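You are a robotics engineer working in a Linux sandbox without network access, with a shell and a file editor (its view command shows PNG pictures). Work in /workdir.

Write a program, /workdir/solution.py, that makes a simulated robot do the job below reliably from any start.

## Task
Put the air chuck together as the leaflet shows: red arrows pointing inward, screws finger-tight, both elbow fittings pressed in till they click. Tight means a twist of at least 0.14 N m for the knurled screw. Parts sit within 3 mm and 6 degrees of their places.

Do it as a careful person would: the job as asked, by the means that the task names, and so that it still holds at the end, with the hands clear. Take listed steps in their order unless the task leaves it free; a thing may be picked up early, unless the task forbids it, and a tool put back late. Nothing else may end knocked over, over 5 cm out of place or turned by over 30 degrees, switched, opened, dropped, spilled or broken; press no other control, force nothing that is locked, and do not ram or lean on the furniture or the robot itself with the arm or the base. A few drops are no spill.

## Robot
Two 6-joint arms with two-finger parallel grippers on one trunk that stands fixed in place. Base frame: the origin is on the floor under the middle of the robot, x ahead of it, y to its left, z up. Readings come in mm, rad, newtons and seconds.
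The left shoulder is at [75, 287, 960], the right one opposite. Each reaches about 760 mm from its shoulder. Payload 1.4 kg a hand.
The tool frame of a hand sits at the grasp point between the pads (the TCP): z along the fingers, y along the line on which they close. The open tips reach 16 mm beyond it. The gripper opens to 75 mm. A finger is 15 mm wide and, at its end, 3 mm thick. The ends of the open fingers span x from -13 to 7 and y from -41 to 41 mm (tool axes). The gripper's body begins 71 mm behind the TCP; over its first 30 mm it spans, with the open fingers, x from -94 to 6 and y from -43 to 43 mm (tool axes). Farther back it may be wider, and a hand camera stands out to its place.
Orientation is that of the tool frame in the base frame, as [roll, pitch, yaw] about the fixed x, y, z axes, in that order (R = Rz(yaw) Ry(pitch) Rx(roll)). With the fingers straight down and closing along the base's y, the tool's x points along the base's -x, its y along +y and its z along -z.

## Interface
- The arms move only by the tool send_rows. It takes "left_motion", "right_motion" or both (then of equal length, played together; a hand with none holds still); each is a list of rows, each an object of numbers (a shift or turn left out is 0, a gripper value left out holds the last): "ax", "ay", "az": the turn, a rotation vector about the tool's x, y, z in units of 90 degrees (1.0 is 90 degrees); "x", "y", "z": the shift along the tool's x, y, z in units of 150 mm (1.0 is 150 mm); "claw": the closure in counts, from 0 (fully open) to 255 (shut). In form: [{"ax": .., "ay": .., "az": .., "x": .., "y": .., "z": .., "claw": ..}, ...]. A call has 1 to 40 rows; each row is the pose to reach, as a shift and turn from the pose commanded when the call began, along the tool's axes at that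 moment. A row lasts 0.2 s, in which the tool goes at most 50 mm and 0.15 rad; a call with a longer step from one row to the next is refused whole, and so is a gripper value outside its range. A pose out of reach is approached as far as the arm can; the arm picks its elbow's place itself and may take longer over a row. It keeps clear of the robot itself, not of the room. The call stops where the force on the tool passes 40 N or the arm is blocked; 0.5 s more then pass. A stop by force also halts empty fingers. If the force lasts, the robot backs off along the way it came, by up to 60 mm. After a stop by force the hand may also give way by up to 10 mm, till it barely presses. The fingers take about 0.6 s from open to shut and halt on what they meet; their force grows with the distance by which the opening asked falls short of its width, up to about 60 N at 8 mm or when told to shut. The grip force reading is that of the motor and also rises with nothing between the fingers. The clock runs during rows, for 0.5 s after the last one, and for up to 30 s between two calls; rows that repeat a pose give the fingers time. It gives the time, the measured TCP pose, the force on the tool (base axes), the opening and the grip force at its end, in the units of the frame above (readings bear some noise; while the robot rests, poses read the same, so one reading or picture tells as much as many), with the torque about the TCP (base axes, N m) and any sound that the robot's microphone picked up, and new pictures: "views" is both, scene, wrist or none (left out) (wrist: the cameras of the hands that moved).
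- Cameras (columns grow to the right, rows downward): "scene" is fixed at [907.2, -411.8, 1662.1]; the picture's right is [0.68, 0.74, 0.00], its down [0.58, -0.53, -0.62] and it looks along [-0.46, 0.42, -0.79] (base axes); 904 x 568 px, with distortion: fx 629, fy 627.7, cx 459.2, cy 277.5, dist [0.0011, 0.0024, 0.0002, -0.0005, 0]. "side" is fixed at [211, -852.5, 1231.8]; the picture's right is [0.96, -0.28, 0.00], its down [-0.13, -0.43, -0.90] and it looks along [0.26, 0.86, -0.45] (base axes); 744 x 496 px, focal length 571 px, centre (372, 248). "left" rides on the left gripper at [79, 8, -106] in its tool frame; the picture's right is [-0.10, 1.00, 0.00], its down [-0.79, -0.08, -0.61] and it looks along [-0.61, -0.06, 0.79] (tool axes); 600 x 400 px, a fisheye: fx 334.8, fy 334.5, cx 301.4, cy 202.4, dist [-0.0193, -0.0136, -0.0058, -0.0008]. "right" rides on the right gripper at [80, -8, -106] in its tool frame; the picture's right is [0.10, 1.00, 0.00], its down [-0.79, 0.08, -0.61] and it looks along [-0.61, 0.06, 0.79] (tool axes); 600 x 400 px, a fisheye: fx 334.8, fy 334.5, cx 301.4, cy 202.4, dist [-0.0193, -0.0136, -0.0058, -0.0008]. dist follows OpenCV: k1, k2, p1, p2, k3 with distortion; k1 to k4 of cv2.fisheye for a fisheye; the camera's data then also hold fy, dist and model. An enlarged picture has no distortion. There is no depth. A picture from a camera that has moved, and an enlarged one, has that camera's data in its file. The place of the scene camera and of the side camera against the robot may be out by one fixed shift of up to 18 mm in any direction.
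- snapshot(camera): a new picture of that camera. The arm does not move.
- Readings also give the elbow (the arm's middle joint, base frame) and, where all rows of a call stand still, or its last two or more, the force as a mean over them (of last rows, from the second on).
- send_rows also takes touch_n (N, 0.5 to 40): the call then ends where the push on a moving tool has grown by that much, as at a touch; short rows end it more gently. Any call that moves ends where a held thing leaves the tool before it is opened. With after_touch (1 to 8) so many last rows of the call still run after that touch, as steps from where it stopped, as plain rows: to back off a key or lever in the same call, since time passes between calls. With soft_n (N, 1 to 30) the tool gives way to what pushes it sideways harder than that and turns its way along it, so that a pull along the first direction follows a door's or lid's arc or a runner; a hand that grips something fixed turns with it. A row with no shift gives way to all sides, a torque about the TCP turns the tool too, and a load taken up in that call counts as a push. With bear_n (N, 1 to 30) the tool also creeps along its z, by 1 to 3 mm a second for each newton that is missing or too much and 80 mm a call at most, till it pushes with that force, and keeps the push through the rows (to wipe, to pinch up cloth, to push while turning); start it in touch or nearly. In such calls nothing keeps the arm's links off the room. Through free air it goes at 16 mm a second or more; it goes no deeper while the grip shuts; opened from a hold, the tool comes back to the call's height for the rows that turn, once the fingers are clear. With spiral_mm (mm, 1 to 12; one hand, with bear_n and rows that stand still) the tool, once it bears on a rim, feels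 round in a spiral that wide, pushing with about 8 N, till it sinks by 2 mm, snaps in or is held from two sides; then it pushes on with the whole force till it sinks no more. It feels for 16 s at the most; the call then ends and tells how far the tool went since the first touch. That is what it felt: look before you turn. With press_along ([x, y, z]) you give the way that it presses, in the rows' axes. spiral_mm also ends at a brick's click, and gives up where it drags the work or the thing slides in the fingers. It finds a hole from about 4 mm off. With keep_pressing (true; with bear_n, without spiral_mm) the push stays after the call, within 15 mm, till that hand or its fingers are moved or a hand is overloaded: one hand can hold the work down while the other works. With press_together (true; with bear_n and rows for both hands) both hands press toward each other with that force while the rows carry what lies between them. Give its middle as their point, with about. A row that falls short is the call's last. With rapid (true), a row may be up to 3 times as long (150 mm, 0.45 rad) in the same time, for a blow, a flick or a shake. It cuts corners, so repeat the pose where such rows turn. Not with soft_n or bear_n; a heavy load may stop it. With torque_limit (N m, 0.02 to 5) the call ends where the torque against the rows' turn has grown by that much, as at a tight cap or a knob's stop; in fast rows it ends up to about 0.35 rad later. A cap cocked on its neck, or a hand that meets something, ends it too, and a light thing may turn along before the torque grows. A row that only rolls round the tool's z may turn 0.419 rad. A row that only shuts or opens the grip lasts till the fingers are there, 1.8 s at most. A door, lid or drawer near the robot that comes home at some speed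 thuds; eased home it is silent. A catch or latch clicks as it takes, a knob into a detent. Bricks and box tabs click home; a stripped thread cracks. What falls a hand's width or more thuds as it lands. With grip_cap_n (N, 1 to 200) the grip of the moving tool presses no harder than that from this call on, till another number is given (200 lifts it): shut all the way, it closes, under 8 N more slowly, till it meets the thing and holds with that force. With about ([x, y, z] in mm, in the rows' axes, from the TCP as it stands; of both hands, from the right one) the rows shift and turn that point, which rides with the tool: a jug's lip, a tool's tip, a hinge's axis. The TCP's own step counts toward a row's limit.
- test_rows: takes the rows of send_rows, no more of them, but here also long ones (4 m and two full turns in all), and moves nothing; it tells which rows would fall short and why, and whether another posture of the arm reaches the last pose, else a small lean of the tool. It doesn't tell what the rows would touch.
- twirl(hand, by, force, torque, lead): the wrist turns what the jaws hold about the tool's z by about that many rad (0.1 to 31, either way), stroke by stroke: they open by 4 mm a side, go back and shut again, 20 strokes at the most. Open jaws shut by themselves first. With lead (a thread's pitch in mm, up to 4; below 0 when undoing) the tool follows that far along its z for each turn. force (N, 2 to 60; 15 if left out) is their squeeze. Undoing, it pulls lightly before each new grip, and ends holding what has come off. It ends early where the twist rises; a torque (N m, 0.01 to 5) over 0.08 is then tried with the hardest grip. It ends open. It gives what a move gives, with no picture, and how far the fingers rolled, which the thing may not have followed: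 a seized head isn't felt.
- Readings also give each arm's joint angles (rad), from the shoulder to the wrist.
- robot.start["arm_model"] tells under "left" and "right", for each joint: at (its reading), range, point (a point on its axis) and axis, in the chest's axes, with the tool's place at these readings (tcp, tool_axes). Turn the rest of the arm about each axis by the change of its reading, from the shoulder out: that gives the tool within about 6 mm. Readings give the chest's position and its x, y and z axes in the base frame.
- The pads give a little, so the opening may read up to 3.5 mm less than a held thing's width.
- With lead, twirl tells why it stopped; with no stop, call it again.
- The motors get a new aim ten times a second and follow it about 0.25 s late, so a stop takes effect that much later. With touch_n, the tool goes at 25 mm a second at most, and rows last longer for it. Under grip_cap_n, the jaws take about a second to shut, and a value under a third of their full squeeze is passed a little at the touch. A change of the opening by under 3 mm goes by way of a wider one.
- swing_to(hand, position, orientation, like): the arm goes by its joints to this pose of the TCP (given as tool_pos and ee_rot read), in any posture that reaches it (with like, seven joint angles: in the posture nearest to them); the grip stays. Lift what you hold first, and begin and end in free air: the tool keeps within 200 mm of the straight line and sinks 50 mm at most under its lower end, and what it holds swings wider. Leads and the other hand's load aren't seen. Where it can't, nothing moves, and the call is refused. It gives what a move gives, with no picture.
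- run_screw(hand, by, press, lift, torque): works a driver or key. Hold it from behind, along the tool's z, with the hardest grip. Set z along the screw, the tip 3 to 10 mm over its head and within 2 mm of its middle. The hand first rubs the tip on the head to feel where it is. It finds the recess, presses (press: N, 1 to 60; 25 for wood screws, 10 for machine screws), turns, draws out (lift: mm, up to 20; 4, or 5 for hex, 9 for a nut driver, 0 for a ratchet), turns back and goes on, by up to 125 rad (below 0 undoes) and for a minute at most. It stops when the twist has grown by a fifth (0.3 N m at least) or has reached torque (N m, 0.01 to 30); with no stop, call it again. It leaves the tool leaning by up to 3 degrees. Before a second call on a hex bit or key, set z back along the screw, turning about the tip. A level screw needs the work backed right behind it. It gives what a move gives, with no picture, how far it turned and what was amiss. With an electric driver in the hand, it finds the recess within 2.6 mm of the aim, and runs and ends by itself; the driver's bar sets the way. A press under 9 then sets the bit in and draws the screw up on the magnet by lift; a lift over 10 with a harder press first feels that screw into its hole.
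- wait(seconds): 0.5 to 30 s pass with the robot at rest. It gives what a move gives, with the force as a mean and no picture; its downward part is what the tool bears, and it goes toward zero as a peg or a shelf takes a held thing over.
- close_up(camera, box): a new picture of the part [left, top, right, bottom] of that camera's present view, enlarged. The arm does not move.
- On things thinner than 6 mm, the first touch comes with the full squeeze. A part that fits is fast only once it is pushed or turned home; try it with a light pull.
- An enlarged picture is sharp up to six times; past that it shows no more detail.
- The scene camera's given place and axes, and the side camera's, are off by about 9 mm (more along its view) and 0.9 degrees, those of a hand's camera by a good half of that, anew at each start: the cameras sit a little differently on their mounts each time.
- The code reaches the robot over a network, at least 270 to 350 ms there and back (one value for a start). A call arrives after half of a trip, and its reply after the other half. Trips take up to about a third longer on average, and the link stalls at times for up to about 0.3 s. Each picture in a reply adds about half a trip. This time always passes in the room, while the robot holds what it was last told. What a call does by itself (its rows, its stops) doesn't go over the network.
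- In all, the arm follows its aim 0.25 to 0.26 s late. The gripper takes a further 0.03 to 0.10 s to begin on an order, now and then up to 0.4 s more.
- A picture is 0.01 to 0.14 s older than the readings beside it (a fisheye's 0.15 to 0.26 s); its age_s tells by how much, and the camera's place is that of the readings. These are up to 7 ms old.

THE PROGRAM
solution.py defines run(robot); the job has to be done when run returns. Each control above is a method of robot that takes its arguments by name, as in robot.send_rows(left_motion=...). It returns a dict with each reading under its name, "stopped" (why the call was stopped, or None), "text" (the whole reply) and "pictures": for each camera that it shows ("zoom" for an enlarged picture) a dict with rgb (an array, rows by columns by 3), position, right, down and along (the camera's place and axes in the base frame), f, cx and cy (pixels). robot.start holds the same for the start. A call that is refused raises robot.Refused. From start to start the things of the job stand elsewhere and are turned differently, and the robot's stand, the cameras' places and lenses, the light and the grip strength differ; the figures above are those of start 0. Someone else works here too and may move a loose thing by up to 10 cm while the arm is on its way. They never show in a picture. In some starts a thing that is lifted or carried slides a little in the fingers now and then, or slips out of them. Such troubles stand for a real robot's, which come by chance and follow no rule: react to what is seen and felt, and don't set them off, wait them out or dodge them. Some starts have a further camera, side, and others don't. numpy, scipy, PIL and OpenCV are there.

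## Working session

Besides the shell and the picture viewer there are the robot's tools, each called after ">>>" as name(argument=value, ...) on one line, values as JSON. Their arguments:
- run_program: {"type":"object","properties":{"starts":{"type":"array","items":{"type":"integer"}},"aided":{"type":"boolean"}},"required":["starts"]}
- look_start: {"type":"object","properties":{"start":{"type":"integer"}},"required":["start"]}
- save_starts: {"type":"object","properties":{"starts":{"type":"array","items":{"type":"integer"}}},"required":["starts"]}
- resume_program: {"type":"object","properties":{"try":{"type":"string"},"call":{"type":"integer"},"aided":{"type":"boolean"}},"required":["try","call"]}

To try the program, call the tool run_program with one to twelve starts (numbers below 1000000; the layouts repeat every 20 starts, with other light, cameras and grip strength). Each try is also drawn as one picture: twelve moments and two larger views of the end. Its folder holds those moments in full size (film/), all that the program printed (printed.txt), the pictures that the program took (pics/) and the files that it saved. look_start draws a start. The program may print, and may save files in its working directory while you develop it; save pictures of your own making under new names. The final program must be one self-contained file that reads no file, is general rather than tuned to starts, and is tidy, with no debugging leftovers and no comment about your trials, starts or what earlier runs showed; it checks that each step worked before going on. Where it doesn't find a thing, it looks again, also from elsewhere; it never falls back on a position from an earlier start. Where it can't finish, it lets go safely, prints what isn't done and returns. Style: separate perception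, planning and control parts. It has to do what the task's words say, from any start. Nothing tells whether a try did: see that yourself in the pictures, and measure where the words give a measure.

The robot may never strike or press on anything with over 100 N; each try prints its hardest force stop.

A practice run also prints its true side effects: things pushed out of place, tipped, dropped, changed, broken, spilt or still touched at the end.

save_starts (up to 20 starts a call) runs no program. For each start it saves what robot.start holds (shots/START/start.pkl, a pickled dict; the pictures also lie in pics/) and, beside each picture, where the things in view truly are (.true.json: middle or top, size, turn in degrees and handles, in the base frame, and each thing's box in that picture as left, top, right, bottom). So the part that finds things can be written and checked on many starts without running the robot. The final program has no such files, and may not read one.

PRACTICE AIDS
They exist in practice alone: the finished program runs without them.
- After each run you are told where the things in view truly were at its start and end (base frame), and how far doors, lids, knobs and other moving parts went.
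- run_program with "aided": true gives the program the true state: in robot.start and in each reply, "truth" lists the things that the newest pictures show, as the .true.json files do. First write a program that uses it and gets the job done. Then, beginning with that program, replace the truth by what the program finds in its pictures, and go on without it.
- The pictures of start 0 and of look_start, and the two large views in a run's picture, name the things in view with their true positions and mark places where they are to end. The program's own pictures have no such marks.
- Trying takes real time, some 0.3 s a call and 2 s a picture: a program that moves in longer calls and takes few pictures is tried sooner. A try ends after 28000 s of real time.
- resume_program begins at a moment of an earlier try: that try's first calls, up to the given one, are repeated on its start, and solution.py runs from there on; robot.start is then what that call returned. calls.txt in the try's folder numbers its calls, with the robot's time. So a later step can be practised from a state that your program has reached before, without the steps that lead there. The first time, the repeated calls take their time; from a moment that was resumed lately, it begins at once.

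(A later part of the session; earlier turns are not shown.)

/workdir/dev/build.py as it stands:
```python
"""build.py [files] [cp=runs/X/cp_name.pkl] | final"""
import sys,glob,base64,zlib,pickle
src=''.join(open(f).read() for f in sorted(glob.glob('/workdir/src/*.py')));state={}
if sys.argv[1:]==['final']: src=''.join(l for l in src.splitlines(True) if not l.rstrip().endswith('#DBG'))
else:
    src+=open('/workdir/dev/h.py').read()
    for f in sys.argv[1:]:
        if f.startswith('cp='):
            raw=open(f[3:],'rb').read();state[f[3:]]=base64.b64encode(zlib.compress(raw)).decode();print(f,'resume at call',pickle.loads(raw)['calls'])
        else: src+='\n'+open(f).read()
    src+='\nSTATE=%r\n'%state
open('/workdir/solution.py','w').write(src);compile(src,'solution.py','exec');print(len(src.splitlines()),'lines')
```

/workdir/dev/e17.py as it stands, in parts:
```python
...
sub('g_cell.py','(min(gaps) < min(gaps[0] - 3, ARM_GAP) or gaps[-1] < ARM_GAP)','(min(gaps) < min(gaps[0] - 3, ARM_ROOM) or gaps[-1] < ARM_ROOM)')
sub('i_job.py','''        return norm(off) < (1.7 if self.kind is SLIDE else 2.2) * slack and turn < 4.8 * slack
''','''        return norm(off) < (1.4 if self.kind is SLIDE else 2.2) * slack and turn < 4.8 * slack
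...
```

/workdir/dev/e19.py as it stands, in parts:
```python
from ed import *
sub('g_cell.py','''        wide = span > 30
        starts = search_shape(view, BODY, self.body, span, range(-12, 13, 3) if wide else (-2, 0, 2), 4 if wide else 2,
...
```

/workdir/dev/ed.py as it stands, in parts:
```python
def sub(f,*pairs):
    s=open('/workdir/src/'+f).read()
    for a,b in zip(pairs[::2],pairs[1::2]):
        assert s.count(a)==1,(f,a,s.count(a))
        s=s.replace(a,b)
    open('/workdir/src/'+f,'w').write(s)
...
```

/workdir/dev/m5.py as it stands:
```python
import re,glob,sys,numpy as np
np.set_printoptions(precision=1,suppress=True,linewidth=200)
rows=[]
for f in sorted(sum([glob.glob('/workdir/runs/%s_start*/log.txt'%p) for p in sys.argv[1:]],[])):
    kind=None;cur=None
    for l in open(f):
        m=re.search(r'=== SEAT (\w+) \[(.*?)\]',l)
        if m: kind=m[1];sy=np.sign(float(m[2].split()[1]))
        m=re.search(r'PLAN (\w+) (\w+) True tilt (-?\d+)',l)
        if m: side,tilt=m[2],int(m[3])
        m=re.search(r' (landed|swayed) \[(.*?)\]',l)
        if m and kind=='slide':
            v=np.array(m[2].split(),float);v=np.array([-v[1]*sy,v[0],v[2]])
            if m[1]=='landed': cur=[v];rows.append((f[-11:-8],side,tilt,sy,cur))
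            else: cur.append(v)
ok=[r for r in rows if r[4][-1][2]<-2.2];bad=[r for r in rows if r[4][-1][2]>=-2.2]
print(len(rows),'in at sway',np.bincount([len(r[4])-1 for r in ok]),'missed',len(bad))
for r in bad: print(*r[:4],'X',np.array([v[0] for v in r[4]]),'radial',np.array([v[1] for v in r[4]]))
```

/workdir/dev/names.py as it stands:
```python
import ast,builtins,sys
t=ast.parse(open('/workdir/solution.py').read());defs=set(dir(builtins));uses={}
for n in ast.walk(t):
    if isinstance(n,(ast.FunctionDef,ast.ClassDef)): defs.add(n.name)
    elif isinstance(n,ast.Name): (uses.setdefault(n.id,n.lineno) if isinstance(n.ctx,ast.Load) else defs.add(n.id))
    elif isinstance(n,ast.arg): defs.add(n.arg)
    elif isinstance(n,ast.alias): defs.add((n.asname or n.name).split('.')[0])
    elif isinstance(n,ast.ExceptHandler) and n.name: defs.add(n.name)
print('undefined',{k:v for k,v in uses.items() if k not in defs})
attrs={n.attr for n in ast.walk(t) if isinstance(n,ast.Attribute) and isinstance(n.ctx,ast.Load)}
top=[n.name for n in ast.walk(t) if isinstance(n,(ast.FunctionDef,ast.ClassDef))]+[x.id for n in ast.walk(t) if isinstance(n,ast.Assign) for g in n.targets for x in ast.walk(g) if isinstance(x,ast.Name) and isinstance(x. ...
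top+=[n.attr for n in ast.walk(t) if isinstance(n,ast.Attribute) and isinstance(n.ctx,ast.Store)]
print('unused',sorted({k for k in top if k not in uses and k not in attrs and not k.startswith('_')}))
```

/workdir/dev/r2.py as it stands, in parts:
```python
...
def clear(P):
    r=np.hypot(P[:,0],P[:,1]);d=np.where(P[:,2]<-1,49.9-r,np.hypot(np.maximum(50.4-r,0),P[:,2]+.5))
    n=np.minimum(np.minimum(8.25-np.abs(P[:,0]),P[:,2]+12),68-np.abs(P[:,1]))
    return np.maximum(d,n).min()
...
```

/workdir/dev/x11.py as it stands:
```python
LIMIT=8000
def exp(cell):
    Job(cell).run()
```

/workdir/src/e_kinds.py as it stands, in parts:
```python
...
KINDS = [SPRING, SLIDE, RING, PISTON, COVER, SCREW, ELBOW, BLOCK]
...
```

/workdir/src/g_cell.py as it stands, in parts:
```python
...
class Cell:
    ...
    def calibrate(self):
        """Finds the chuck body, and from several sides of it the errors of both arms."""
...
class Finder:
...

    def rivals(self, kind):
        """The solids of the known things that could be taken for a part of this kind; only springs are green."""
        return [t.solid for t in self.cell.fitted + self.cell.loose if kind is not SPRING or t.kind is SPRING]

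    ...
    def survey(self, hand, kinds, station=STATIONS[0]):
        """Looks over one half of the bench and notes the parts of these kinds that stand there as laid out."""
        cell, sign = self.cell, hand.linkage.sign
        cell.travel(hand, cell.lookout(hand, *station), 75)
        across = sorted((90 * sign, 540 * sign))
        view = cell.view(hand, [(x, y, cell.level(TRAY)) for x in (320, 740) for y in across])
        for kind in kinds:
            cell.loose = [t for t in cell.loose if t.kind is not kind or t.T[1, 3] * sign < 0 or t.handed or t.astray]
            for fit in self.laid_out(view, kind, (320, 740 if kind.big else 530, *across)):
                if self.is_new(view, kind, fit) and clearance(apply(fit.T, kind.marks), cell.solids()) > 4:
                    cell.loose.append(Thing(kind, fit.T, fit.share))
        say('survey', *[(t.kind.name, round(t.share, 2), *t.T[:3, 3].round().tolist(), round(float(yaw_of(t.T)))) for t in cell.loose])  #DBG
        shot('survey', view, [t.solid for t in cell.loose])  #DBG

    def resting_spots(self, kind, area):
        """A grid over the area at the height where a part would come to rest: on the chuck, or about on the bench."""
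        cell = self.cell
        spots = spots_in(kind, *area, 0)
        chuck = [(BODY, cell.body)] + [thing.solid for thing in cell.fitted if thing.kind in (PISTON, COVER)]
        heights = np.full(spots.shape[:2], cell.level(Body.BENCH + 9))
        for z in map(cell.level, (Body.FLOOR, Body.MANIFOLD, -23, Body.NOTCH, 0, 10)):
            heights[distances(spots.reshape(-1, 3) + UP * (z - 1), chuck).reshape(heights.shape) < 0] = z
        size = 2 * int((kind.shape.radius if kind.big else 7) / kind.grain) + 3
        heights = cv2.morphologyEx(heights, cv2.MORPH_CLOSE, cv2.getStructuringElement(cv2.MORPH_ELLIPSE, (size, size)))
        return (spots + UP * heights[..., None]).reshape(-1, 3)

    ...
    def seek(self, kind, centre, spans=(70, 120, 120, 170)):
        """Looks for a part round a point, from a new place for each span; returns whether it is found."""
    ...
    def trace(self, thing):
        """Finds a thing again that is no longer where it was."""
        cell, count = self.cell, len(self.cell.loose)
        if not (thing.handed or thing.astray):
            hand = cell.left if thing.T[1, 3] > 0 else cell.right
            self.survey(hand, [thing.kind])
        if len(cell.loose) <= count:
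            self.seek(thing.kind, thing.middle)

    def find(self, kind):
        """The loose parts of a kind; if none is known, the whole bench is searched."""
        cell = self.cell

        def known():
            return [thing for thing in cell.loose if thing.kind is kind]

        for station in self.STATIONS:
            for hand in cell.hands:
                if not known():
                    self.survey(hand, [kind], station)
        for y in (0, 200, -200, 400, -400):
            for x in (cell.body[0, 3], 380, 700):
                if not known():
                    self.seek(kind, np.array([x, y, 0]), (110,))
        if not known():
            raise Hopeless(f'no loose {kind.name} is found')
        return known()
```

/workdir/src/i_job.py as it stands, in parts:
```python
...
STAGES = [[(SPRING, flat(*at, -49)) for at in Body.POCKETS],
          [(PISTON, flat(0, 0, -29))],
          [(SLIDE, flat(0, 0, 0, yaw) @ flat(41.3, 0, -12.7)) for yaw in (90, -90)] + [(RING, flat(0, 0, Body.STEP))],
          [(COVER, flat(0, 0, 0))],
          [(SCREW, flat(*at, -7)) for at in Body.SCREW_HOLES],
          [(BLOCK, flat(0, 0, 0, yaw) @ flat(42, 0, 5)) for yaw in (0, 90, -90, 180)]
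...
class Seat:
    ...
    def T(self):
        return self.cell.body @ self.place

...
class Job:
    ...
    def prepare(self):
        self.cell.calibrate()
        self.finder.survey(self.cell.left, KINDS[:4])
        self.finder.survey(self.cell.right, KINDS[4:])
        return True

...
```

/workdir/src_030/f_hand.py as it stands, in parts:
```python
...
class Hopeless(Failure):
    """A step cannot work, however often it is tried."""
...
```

View /workdir/dev/t.png

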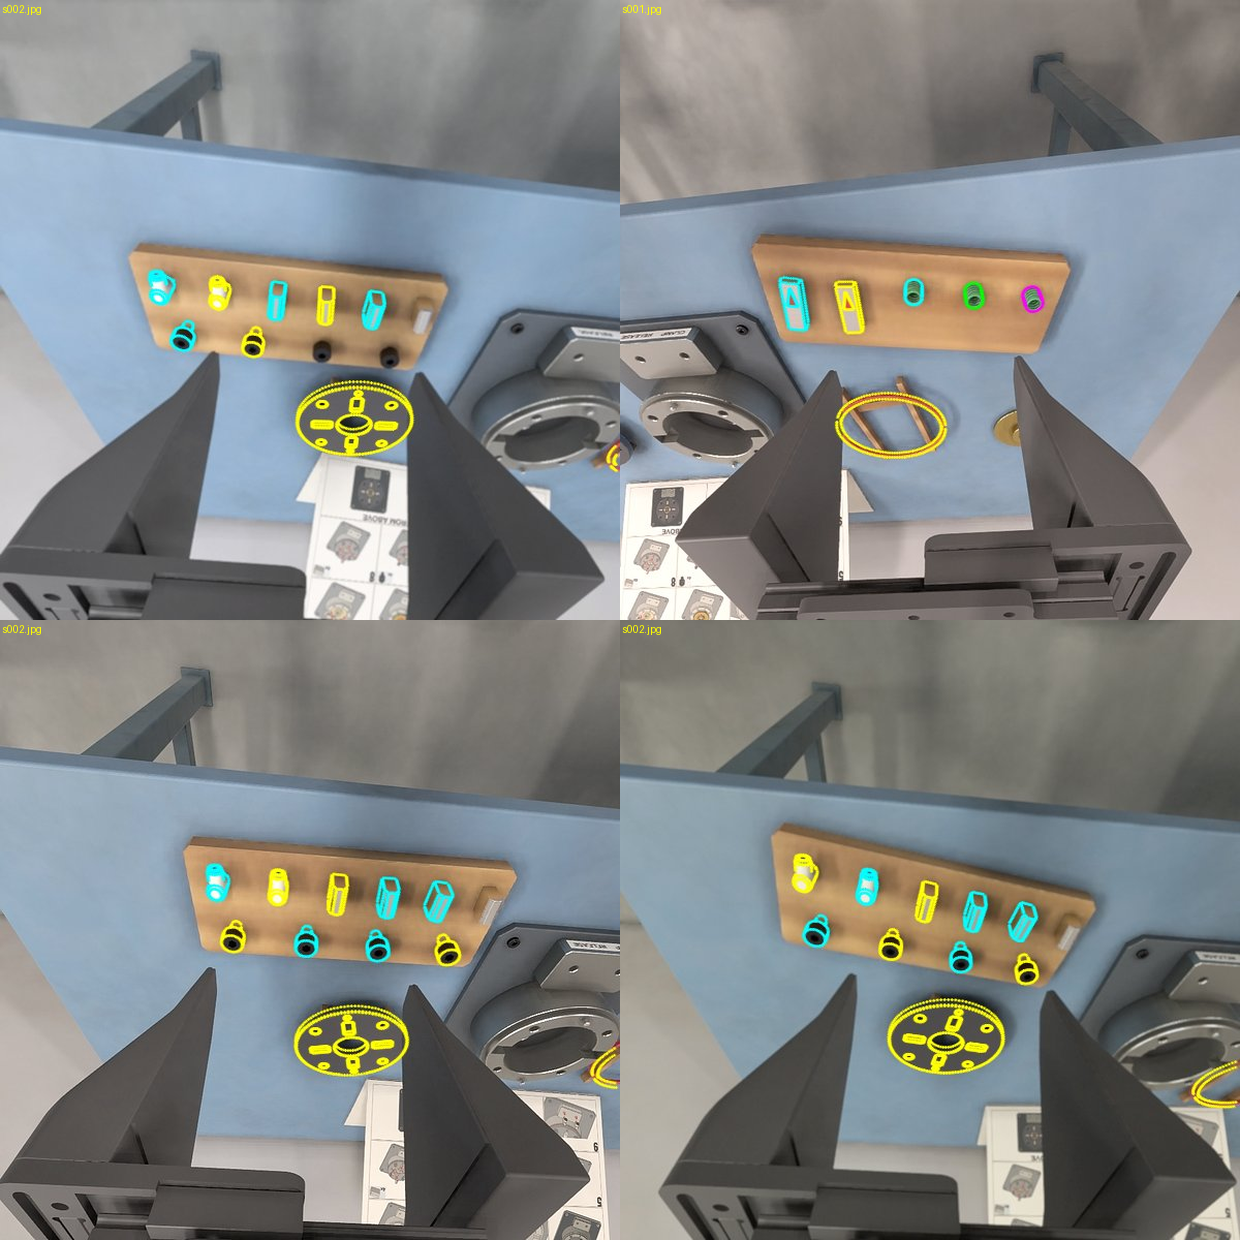

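```bash
cd /workdir/dev; cat > e20.py <<'E'
from ed import *
sub('g_cell.py','''            cell.loose = [t for t in cell.loose if t.kind is not kind or t.T[1, 3] * sign < 0 or t.handed or t.astray]
''','',
'''    def resting_spots(self''','''    def take_stock(self, needed):
        """Surveys both halves of the bench, from further stations as long as some of the needed kinds are lacking."""
        cell = self.cell
        for hand, kinds in ((cell.left, KINDS[:4]), (cell.right, KINDS[4:])):
            for station in self.STATIONS:
                lacking = [kind for kind in kinds if len(self.known(kind)) < needed.count(kind)]
                if lacking:
                    self.survey(hand, lacking, station)

    def resting_spots(self''',
'''    def rivals(self, kind):''','''    def known(self, kind):
        return [thing for thing in self.cell.loose if thing.kind is kind]

    def rivals(self, kind):''',
'''            hand = cell.left if thing.T[1, 3] > 0 else cell.right
            self.survey(hand, [thing.kind])
''','''            fellows = [t for t in self.known(thing.kind) if t.T[1, 3] * thing.T[1, 3] > 0 and not (t.handed or t.astray)]
            cell.loose = [t for t in cell.loose if t not in fellows]
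            self.survey(cell.left if thing.T[1, 3] > 0 else cell.right, [thing.kind])
''',
'''        cell = self.cell

        def known():
            return [thing for thing in cell.loose if thing.kind is kind]

        for station in self.STATIONS:
            for hand in cell.hands:
                if not known():
''','''        cell = self.cell
        for station in self.STATIONS:
            for hand in cell.hands:
                if not self.known(kind):
''',
'''                if not known():
                    self.seek(kind, np.array([x, y, 0]), (110,))
        if not known():
            raise Hopeless(f'no loose {kind.name} is found')
        return known()''','''                if not self.known(kind):
                    self.seek(kind, np.array([x, y, 0]), (110,))
        if not self.known(kind):
            raise Hopeless(f'no loose {kind.name} is found')
        return self.known(kind)''')
sub('i_job.py','''        self.cell.calibrate()
        self.finder.survey(self.cell.left, KINDS[:4])
        self.finder.survey(self.cell.right, KINDS[4:])
''','''        self.cell.loose.clear()
        self.cell.calibrate()
        self.finder.take_stock([kind for stage in STAGES for kind, _ in stage])
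''')
E
python e20.py; cd ..; python dev/m5.py 032 | tail -15 | cut -c1-200; grep -c "FAILURE" runs/032_start*/log.txt; grep -h FAILURE runs/032_start*/log.txt | sed 's/.*FAILURE//' | sort | uniq -c; grep -h "MEET clear" runs/032_start*/log.txt | sed 's/.*MEET//' | sort | uniq -c; sed -n 1,400p src/f_hand.py
```

```text
23 in at sway [ 0 14  3  1] missed 5
200 right 36 -1.0 X [0.6 2.6 3.  2.7 0.7] radial [-2.1 -0.9  0.1  1.9  0.4]
201 left 36 1.0 X [0.7 1.2 3.1 3.4 1.7] radial [-0.6 -0.   0.2 -1.5 -0. ]
201 left 36 1.0 X [0.7 0.9 1.3 3.5 3.1] radial [-0.1 -0.9 -1.9  1.4  1.7]
211 right 32 -1.0 X [0.3 1.8 2.2 2.1 1.6] radial [-0.1  0.5 -0.5 -0.9  0.5]
213 left 32 1.0 X [0.9 1.3 1.4 1.7 0.8] radial [-0.6 -0.4 -0.2  0.1 -0.9]
runs/032_start200/log.txt:2
runs/032_start201/log.txt:2
runs/032_start202/log.txt:2
runs/032_start203/log.txt:1
runs/032_start205/log.txt:2
runs/032_start207/log.txt:2
runs/032_start209/log.txt:2
runs/032_start211/log.txt:1
runs/032_start213/log.txt:2
runs/032_start216/log.txt:3
      3  the chuck body is not found 
     16  the slide is not in its place 
     36  clear after 0


# ======================================================================================
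# Control: one arm with its gripper and camera
# ======================================================================================


class Failure(Exception):
    """A step did not work."""


class NotSeen(Failure):
    """A look gave nothing to go by."""


class Hopeless(Failure):
    """A step cannot work, however often it is tried."""


class Stopped(Failure):
    """A move ended before its last row."""


def claw_for(width):
    return float(np.clip(255 * (1 - width / 75), 0, 255))


def read_pose(reply, side):
    return pose(reply[side + '_tool_pos'], Rotation.from_euler('xyz', reply[side + '_ee_rot']).as_matrix())


def camera_pose(picture):
    axes = np.array([picture['right'], picture['down'], picture['along']]).T
    return pose(picture['position'], Rotation.from_matrix(axes).as_matrix())


def row_length(A, B):
    """The step between two poses, as a share of a long row."""
    d = untwist(inv(A) @ B)
    return max(norm(d[:3]) / 44, norm(d[3:]) / 0.135)


class Hand:
    """Sends joint aims as rows. The aims lead the joints by what their friction and the load take."""

    STIFFNESS = np.array([80.0, 80, 80, 10, 10, 10])
    FRICTION = np.outer([-1, 1], [4.8, 14.5, 7.5, 7.8, 10.2, 6.5]) * 1e-3

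    def __init__(self, robot, side):
        self.robot, self.side, self.other = robot, side, None
        picture = robot.start['pictures'][side]
        self.lens = {k: picture[k] for k in ('f', 'fy', 'cx', 'cy', 'dist')}
        self.frame = np.array(picture['rgb'].shape[1::-1])
        self.model = ArmModel(side, inv(read_pose(robot.start, side)) @ camera_pose(picture))
        self.linkage = self.model.linkage
        self.take(robot.start)
        self.aim = self.linkage.inverse(read_pose(robot.start, side))
        self.leads = self.FRICTION.copy()
        self.way = np.zeros(6)
        self.fix = np.eye(4)
        self.load = None
        self.shut = self.adrift = False
        self.heard = ''

    def take(self, reply):
        """Joint angles from the coarse joint readings and the finer pose reading together."""
        q, read = np.delete(reply[self.side + '_joint angles'], 2), read_pose(reply, self.side)
        T = self.linkage.forward(q)
        J, W = self.linkage.jacobian(q, T[:3, 3]), spread(0.08, 0.07)
        error = np.r_[read[:3, 3] - T[:3, 3], rotvec(read @ inv(T))]
        self.q = q + np.linalg.solve(J.T @ W @ J + np.eye(6) / 0.0007 ** 2, J.T @ W @ error)
        self.width = reply[self.side + '_grip_width']

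    @property
    def strain(self):
        return self.aim - self.q

    @property
    def T(self):
        """The tool's pose: the arm's model, with the correction from the last sight of the chuck."""
        return self.fix @ self.model.tool(self.q, self.strain)

    @property
    def camera(self):
        return self.T @ self.model.mount

    @property
    def carried(self):
        """The pose of the part in the fingers; load holds it in the tool's frame."""
        return self.T @ self.load.T

    @property
    def foot(self):
        """The carried part's foot, in the tool's frame."""
        return apply(self.load.T, self.load.kind.foot)

    def short_of(self, T):
        """The way from the carried part's foot to where it would be in the pose T."""
        return apply(T, self.load.kind.foot) - apply(self.T, self.foot)

    @property
    def solids(self):
        return [(Gripper(self.width), self.T)] + ([(self.load.kind.shape, self.carried)] if self.load else [])

    @property
    def balls(self):
        return arm_balls(self.model, self.q, self.width)

    def joints(self, T):
        return self.model.joints(inv(self.fix) @ T, self.strain)

    def order(self, control, **arguments):
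        """Calls a control of the robot and takes in its readings."""
        try:
            reply = control(**arguments)
        except self.robot.Refused as refusal:
            raise Failure(str(refusal)) from None
        self.take(reply)
        self.other.take(reply)
        self.heard += str(reply.get('heard', ''))
        return reply

    def rows(self, aims):
        """The aims with as many between them as it takes to make no row too long."""
        rows = [self.aim]
        for aim in aims:
            for n in range(2, 99):
                steps = np.linspace(rows[-1], aim, n)
                poses = [self.linkage.forward(q) for q in steps]
                if max(map(row_length, poses, poses[1:])) < 1.03:
                    break
            rows += list(steps[1:])
        return rows[1:]

    def play(self, aims, width=None, **options):
        """Runs joint aims, one a row unless a step is too long. Raises Stopped where the arm stops short."""
        if self.adrift:
            self.anchor()
        rows = self.rows(aims)
        self.shut = self.shut if width is None else width == 0
        for first in range(0, len(rows), 40):
            base, motion = inv(self.linkage.forward(self.aim)), []
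            for q in rows[first:first + 40]:
                step = untwist(base @ self.linkage.forward(q)) / np.repeat([150, np.pi / 2], 3)
                motion.append(dict(zip(('x', 'y', 'z', 'ax', 'ay', 'az'), map(float, step))))
                if width is not None:
                    motion[-1]['claw'] = claw_for(width)
            reply = self.order(self.robot.send_rows, **{self.side + '_motion': motion}, **options)
            self.aim = np.array(q)
            if reply['stopped'] or 'out of reach' in reply['text']:
                self.aim, self.way, self.adrift, self.other.adrift = self.q.copy(), np.zeros(6), True, True
                raise Stopped(reply['stopped'] or f'the {self.side} arm fell short')
        return reply

    def anchor(self):
        """Makes the aim the commanded pose again; a stop of either hand, or a row that falls short, changes that."""
        T = self.linkage.forward(self.aim)
        before = self.q  #DBG
        try:
            reply = self.order(self.robot.swing_to, hand=self.side, position=T[:3, 3].tolist(),
                               orientation=Rotation.from_matrix(T[:3, :3]).as_euler('xyz').tolist(),
                               like=np.insert(self.aim, 2, 0).tolist())
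        except Failure:
            say('ANCHOR refused', self.side, traceback.format_exc().splitlines()[-1])  #DBG
            return
        say('ANCHOR', self.side, (self.q - before) * 1e3)  #DBG
        self.adrift = bool(reply['stopped'])

    def effort(self, q, force, point, torque=(0, 0, 0)):
        """The lead with which the tool exerts a force (N) at a point of its own frame, and a torque (N m)."""
        J = self.linkage.jacobian(q, apply(self.linkage.forward(q), point))
        return (J[:3].T @ force / 1000 + J[3:].T @ torque) / self.STIFFNESS

    def lead(self, q, way):
        """The lead that bears the load and takes the share way of each joint's friction."""
        lead = self.leads.mean(0) + way * (self.leads[1] - self.leads[0]) / 2
        return lead + self.effort(q, UP * self.load.kind.weight, self.load.middle) if self.load else lead

    def resting_lead(self, q, way):
        return self.lead(q, np.where(way < 0, -1, 1) * [0.65, 0.35, 0.35, 0.35, 0.4, 0.4])

    def learn(self, target, moved):
        """Corrects the leads of the joints that have just moved by what they fell short."""
        for j in np.flatnonzero(moved):
            k = int(self.way[j] > 0)
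            change = np.clip(0.6 * (target[j] - self.q[j]), -0.006, 0.006)
            self.leads[k, j] += change
            self.leads[1 - k, j] += change * (0.5 if 0 < j < 4 else -0.5)
        middle, half = self.leads.mean(0), (self.leads[1] - self.leads[0]) / 2
        half = np.clip(half, 0.55 * self.FRICTION[1], 1.45 * self.FRICTION[1])
        self.leads = np.clip(middle, -0.009, 0.009) + np.outer([-1, 1], half)

    def paced(self, path, pace):
        """The path cut into rows that gather speed and lose it gently."""
        poses = [self.linkage.forward(q) for q in path]
        at = np.r_[0, np.cumsum([row_length(A, B) + 1e-6 for A, B in zip(poses, poses[1:])])]
        marks = [0.0]
        while marks[-1] < at[-1]:
            marks.append(marks[-1] + min(pace, 0.12 + 0.8 * marks[-1], 0.03 + 0.4 * (at[-1] - marks[-1])))
        return np.array([np.interp(marks[1:], at, joint) for joint in np.transpose(path)]).T

    def follow(self, path, width=None, pace=0.85, free=True):
        """Goes along a path of joint angles and comes to rest at its end."""
        last, aims, run = self.q, [], np.zeros(6)
        for q in self.paced([self.q, *path], pace):
            self.way = np.clip(self.way + (q - last) / 0.001, -1, 1)
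            run = np.where((q - last) * run < 0, 0, run) + q - last
            aims.append(q + self.lead(q, self.way))
            last = q
        self.play(aims + [aims[-1]] * 2 + [last + self.resting_lead(last, self.way)], width)
        say('   follow', self.side, 'err', (self.q - last) * 1e3, 'way', self.way, 'run', run * 1e3)  #DBG
        TRACE.append(dict(side=self.side, q=self.q, target=last, aim=aims[-1], way=self.way, run=run, free=free, pace=pace, load=self.load and self.load.kind.name, lead=self.lead(last, self.way) - self.leads.mean(0) - self.way * (self.leads[1] - self.leads[0]) / 2))  #DBG
        short = norm((self.linkage.forward(self.q) - self.linkage.forward(last))[:3, 3])
        if short > 25:
            self.relax()
            raise Stopped(f'the {self.side} hand is held up')
        if free:
            self.learn(last, np.abs(run) > 0.004)
            self.adrift |= short > 7

    def line(self, T, level_first=0.5):
        """Joint angles along a line to the tool pose T, of which the level shift and the turn come first."""
        A, q = self.T, self.joints(T)
        strain = self.resting_lead(q, np.where(np.abs(q - self.q) > 0.004, q - self.q, self.way))
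        shift, turn = T[:3, 3] - A[:3, 3], rotvec(T @ inv(A))
        path = []
        for u in np.linspace(0, 1, int(norm(shift) / 4 + norm(turn) / 0.05) + 3)[1:]:
            v = min(u / level_first, 1)
            B = pose(A[:3, 3] + shift * [v, v, u], rot(turn * v) @ A[:3, :3])
            path.append(self.model.reach(inv(self.fix) @ B, self.strain + (strain - self.strain) * v))
        return path

    def move(self, T, width=None, pace=0.3, free=True):
        self.follow(self.line(T), width, pace, free)

    def poise(self, T, width=None):
        """Moves to the pose T, and again as long as the fingertips are well off their place."""
        for _ in range(5):
            off = apply(self.T, FINGERTIP) - apply(T, FINGERTIP)
            say('  poise', off)  #DBG
            if norm(off[:2]) < 2.5 and -2.2 < off[2] < 3:
                return
            self.move(T, width, pace=0.2)

    def rise(self, height, width=None):
        self.move(shifted(self.T, UP * height), width, free=False)

    def nudge(self, step, free=True):
        """Turns only those joints for which step is not zero."""
        moved, target = step != 0, self.q + step
        self.way = np.where(moved, np.sign(step), self.way)
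        ramp = [self.q + step * u + self.lead(target, self.way) for u in (0, 0.5, 1, 1, 1)]
        self.play([np.where(moved, aim, self.aim) for aim in ramp + [target + self.resting_lead(target, self.way)]])
        say('   nudge', step * 1e3, 'err', (self.q - target) * 1e3)  #DBG
        self.learn(target, moved & free)

    def relax(self):
        """Takes all pressure off, where the tool is."""
        rest = self.q + self.resting_lead(self.q, self.way)
        self.play(list(np.linspace(self.aim, rest, 3 + int(np.abs(rest - self.aim).max() / 0.05))[1:]))

    def press(self, point, force, sway=0.0, shift=np.zeros(3), aside=np.zeros(3)):
        """Pushes a point of the tool down, swaying round with a level force so that it finds its way.

        The aim also moves on by shift, and the force aside is added. Ends still pushing.
        """
        q, aims = self.q, []
        step = self.joints(shifted(self.T, shift)) - self.joints(self.T)
        self.way = np.tanh(step / 0.004)
        self.way[1] = 1
        ramp = int(max(3, norm(shift) / 3, force / 2.5))
        for k in range(1, ramp + (13 if sway else 3)):
            u, level = min(k / ramp, 1), sway * np.clip((k - ramp + 1) / 3, 0, 1) * (k < ramp + 11)
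            F = np.array([level * np.cos(k * np.pi / 4), level * np.sin(k * np.pi / 4), -force * u]) + aside * u
            at = q + step * u
            aims.append(at + self.lead(at, self.way) + self.effort(at, F, point, UP * level * 0.06 * (-1) ** (k // 2)))
        return self.play(aims)

    def wring(self, path, force, pace, **options):
        """Follows a path that turns a fixed thing clockwise, pushing it down; returns the twist read at its end (N m)."""
        last, aims = self.q, []
        for q in self.paced([self.q, *path], pace):
            self.way = np.clip(self.way + (q - last) / 0.001, -1, 1)
            aims.append(q + self.lead(q, self.way) + self.effort(q, -UP * force, FINGERTIP))
            last = q
        return self.play(aims + [aims[-1]] * 2, **options)[self.side + '_torque'][2]

    def set_jaws(self, width, force=200):
        return self.play([self.aim] * 2, width, grip_cap_n=force)

    def picture(self, points, margin=6):
        """An enlarged picture that takes in these points."""
        X = apply(inv(self.camera), points)
        r = np.hypot(X[:, 0], X[:, 1])
        angle = np.minimum(np.arctan2(r, X[:, 2]), 1.2)
        bent = angle * np.polyval([*self.lens['dist'][::-1], 1], angle ** 2) / np.maximum(r, 1e-6)
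        uv = X[:, :2] * bent[:, None] * [self.lens['f'], self.lens['fy']] + [self.lens['cx'], self.lens['cy']]
        low, high = np.maximum(uv.min(0) - margin, [90, 0]), np.minimum(uv.max(0) + margin, self.frame - [90, 0])
        if np.any(high - low < 20):
            raise NotSeen('the place to look at is out of sight')
        try:
            return self.robot.close_up(camera=self.side, box=[int(v) for v in (*low, *high)])['pictures']['zoom']
        except self.robot.Refused as refusal:
            raise NotSeen(str(refusal)) from None
```

```bash
cd /workdir; python dev/build.py dev/x11.py; python dev/names.py; rm -rf src_034; cp -r src src_034
```

```text
2749 lines
undefined {}
unused ['job_of', 'which']
```

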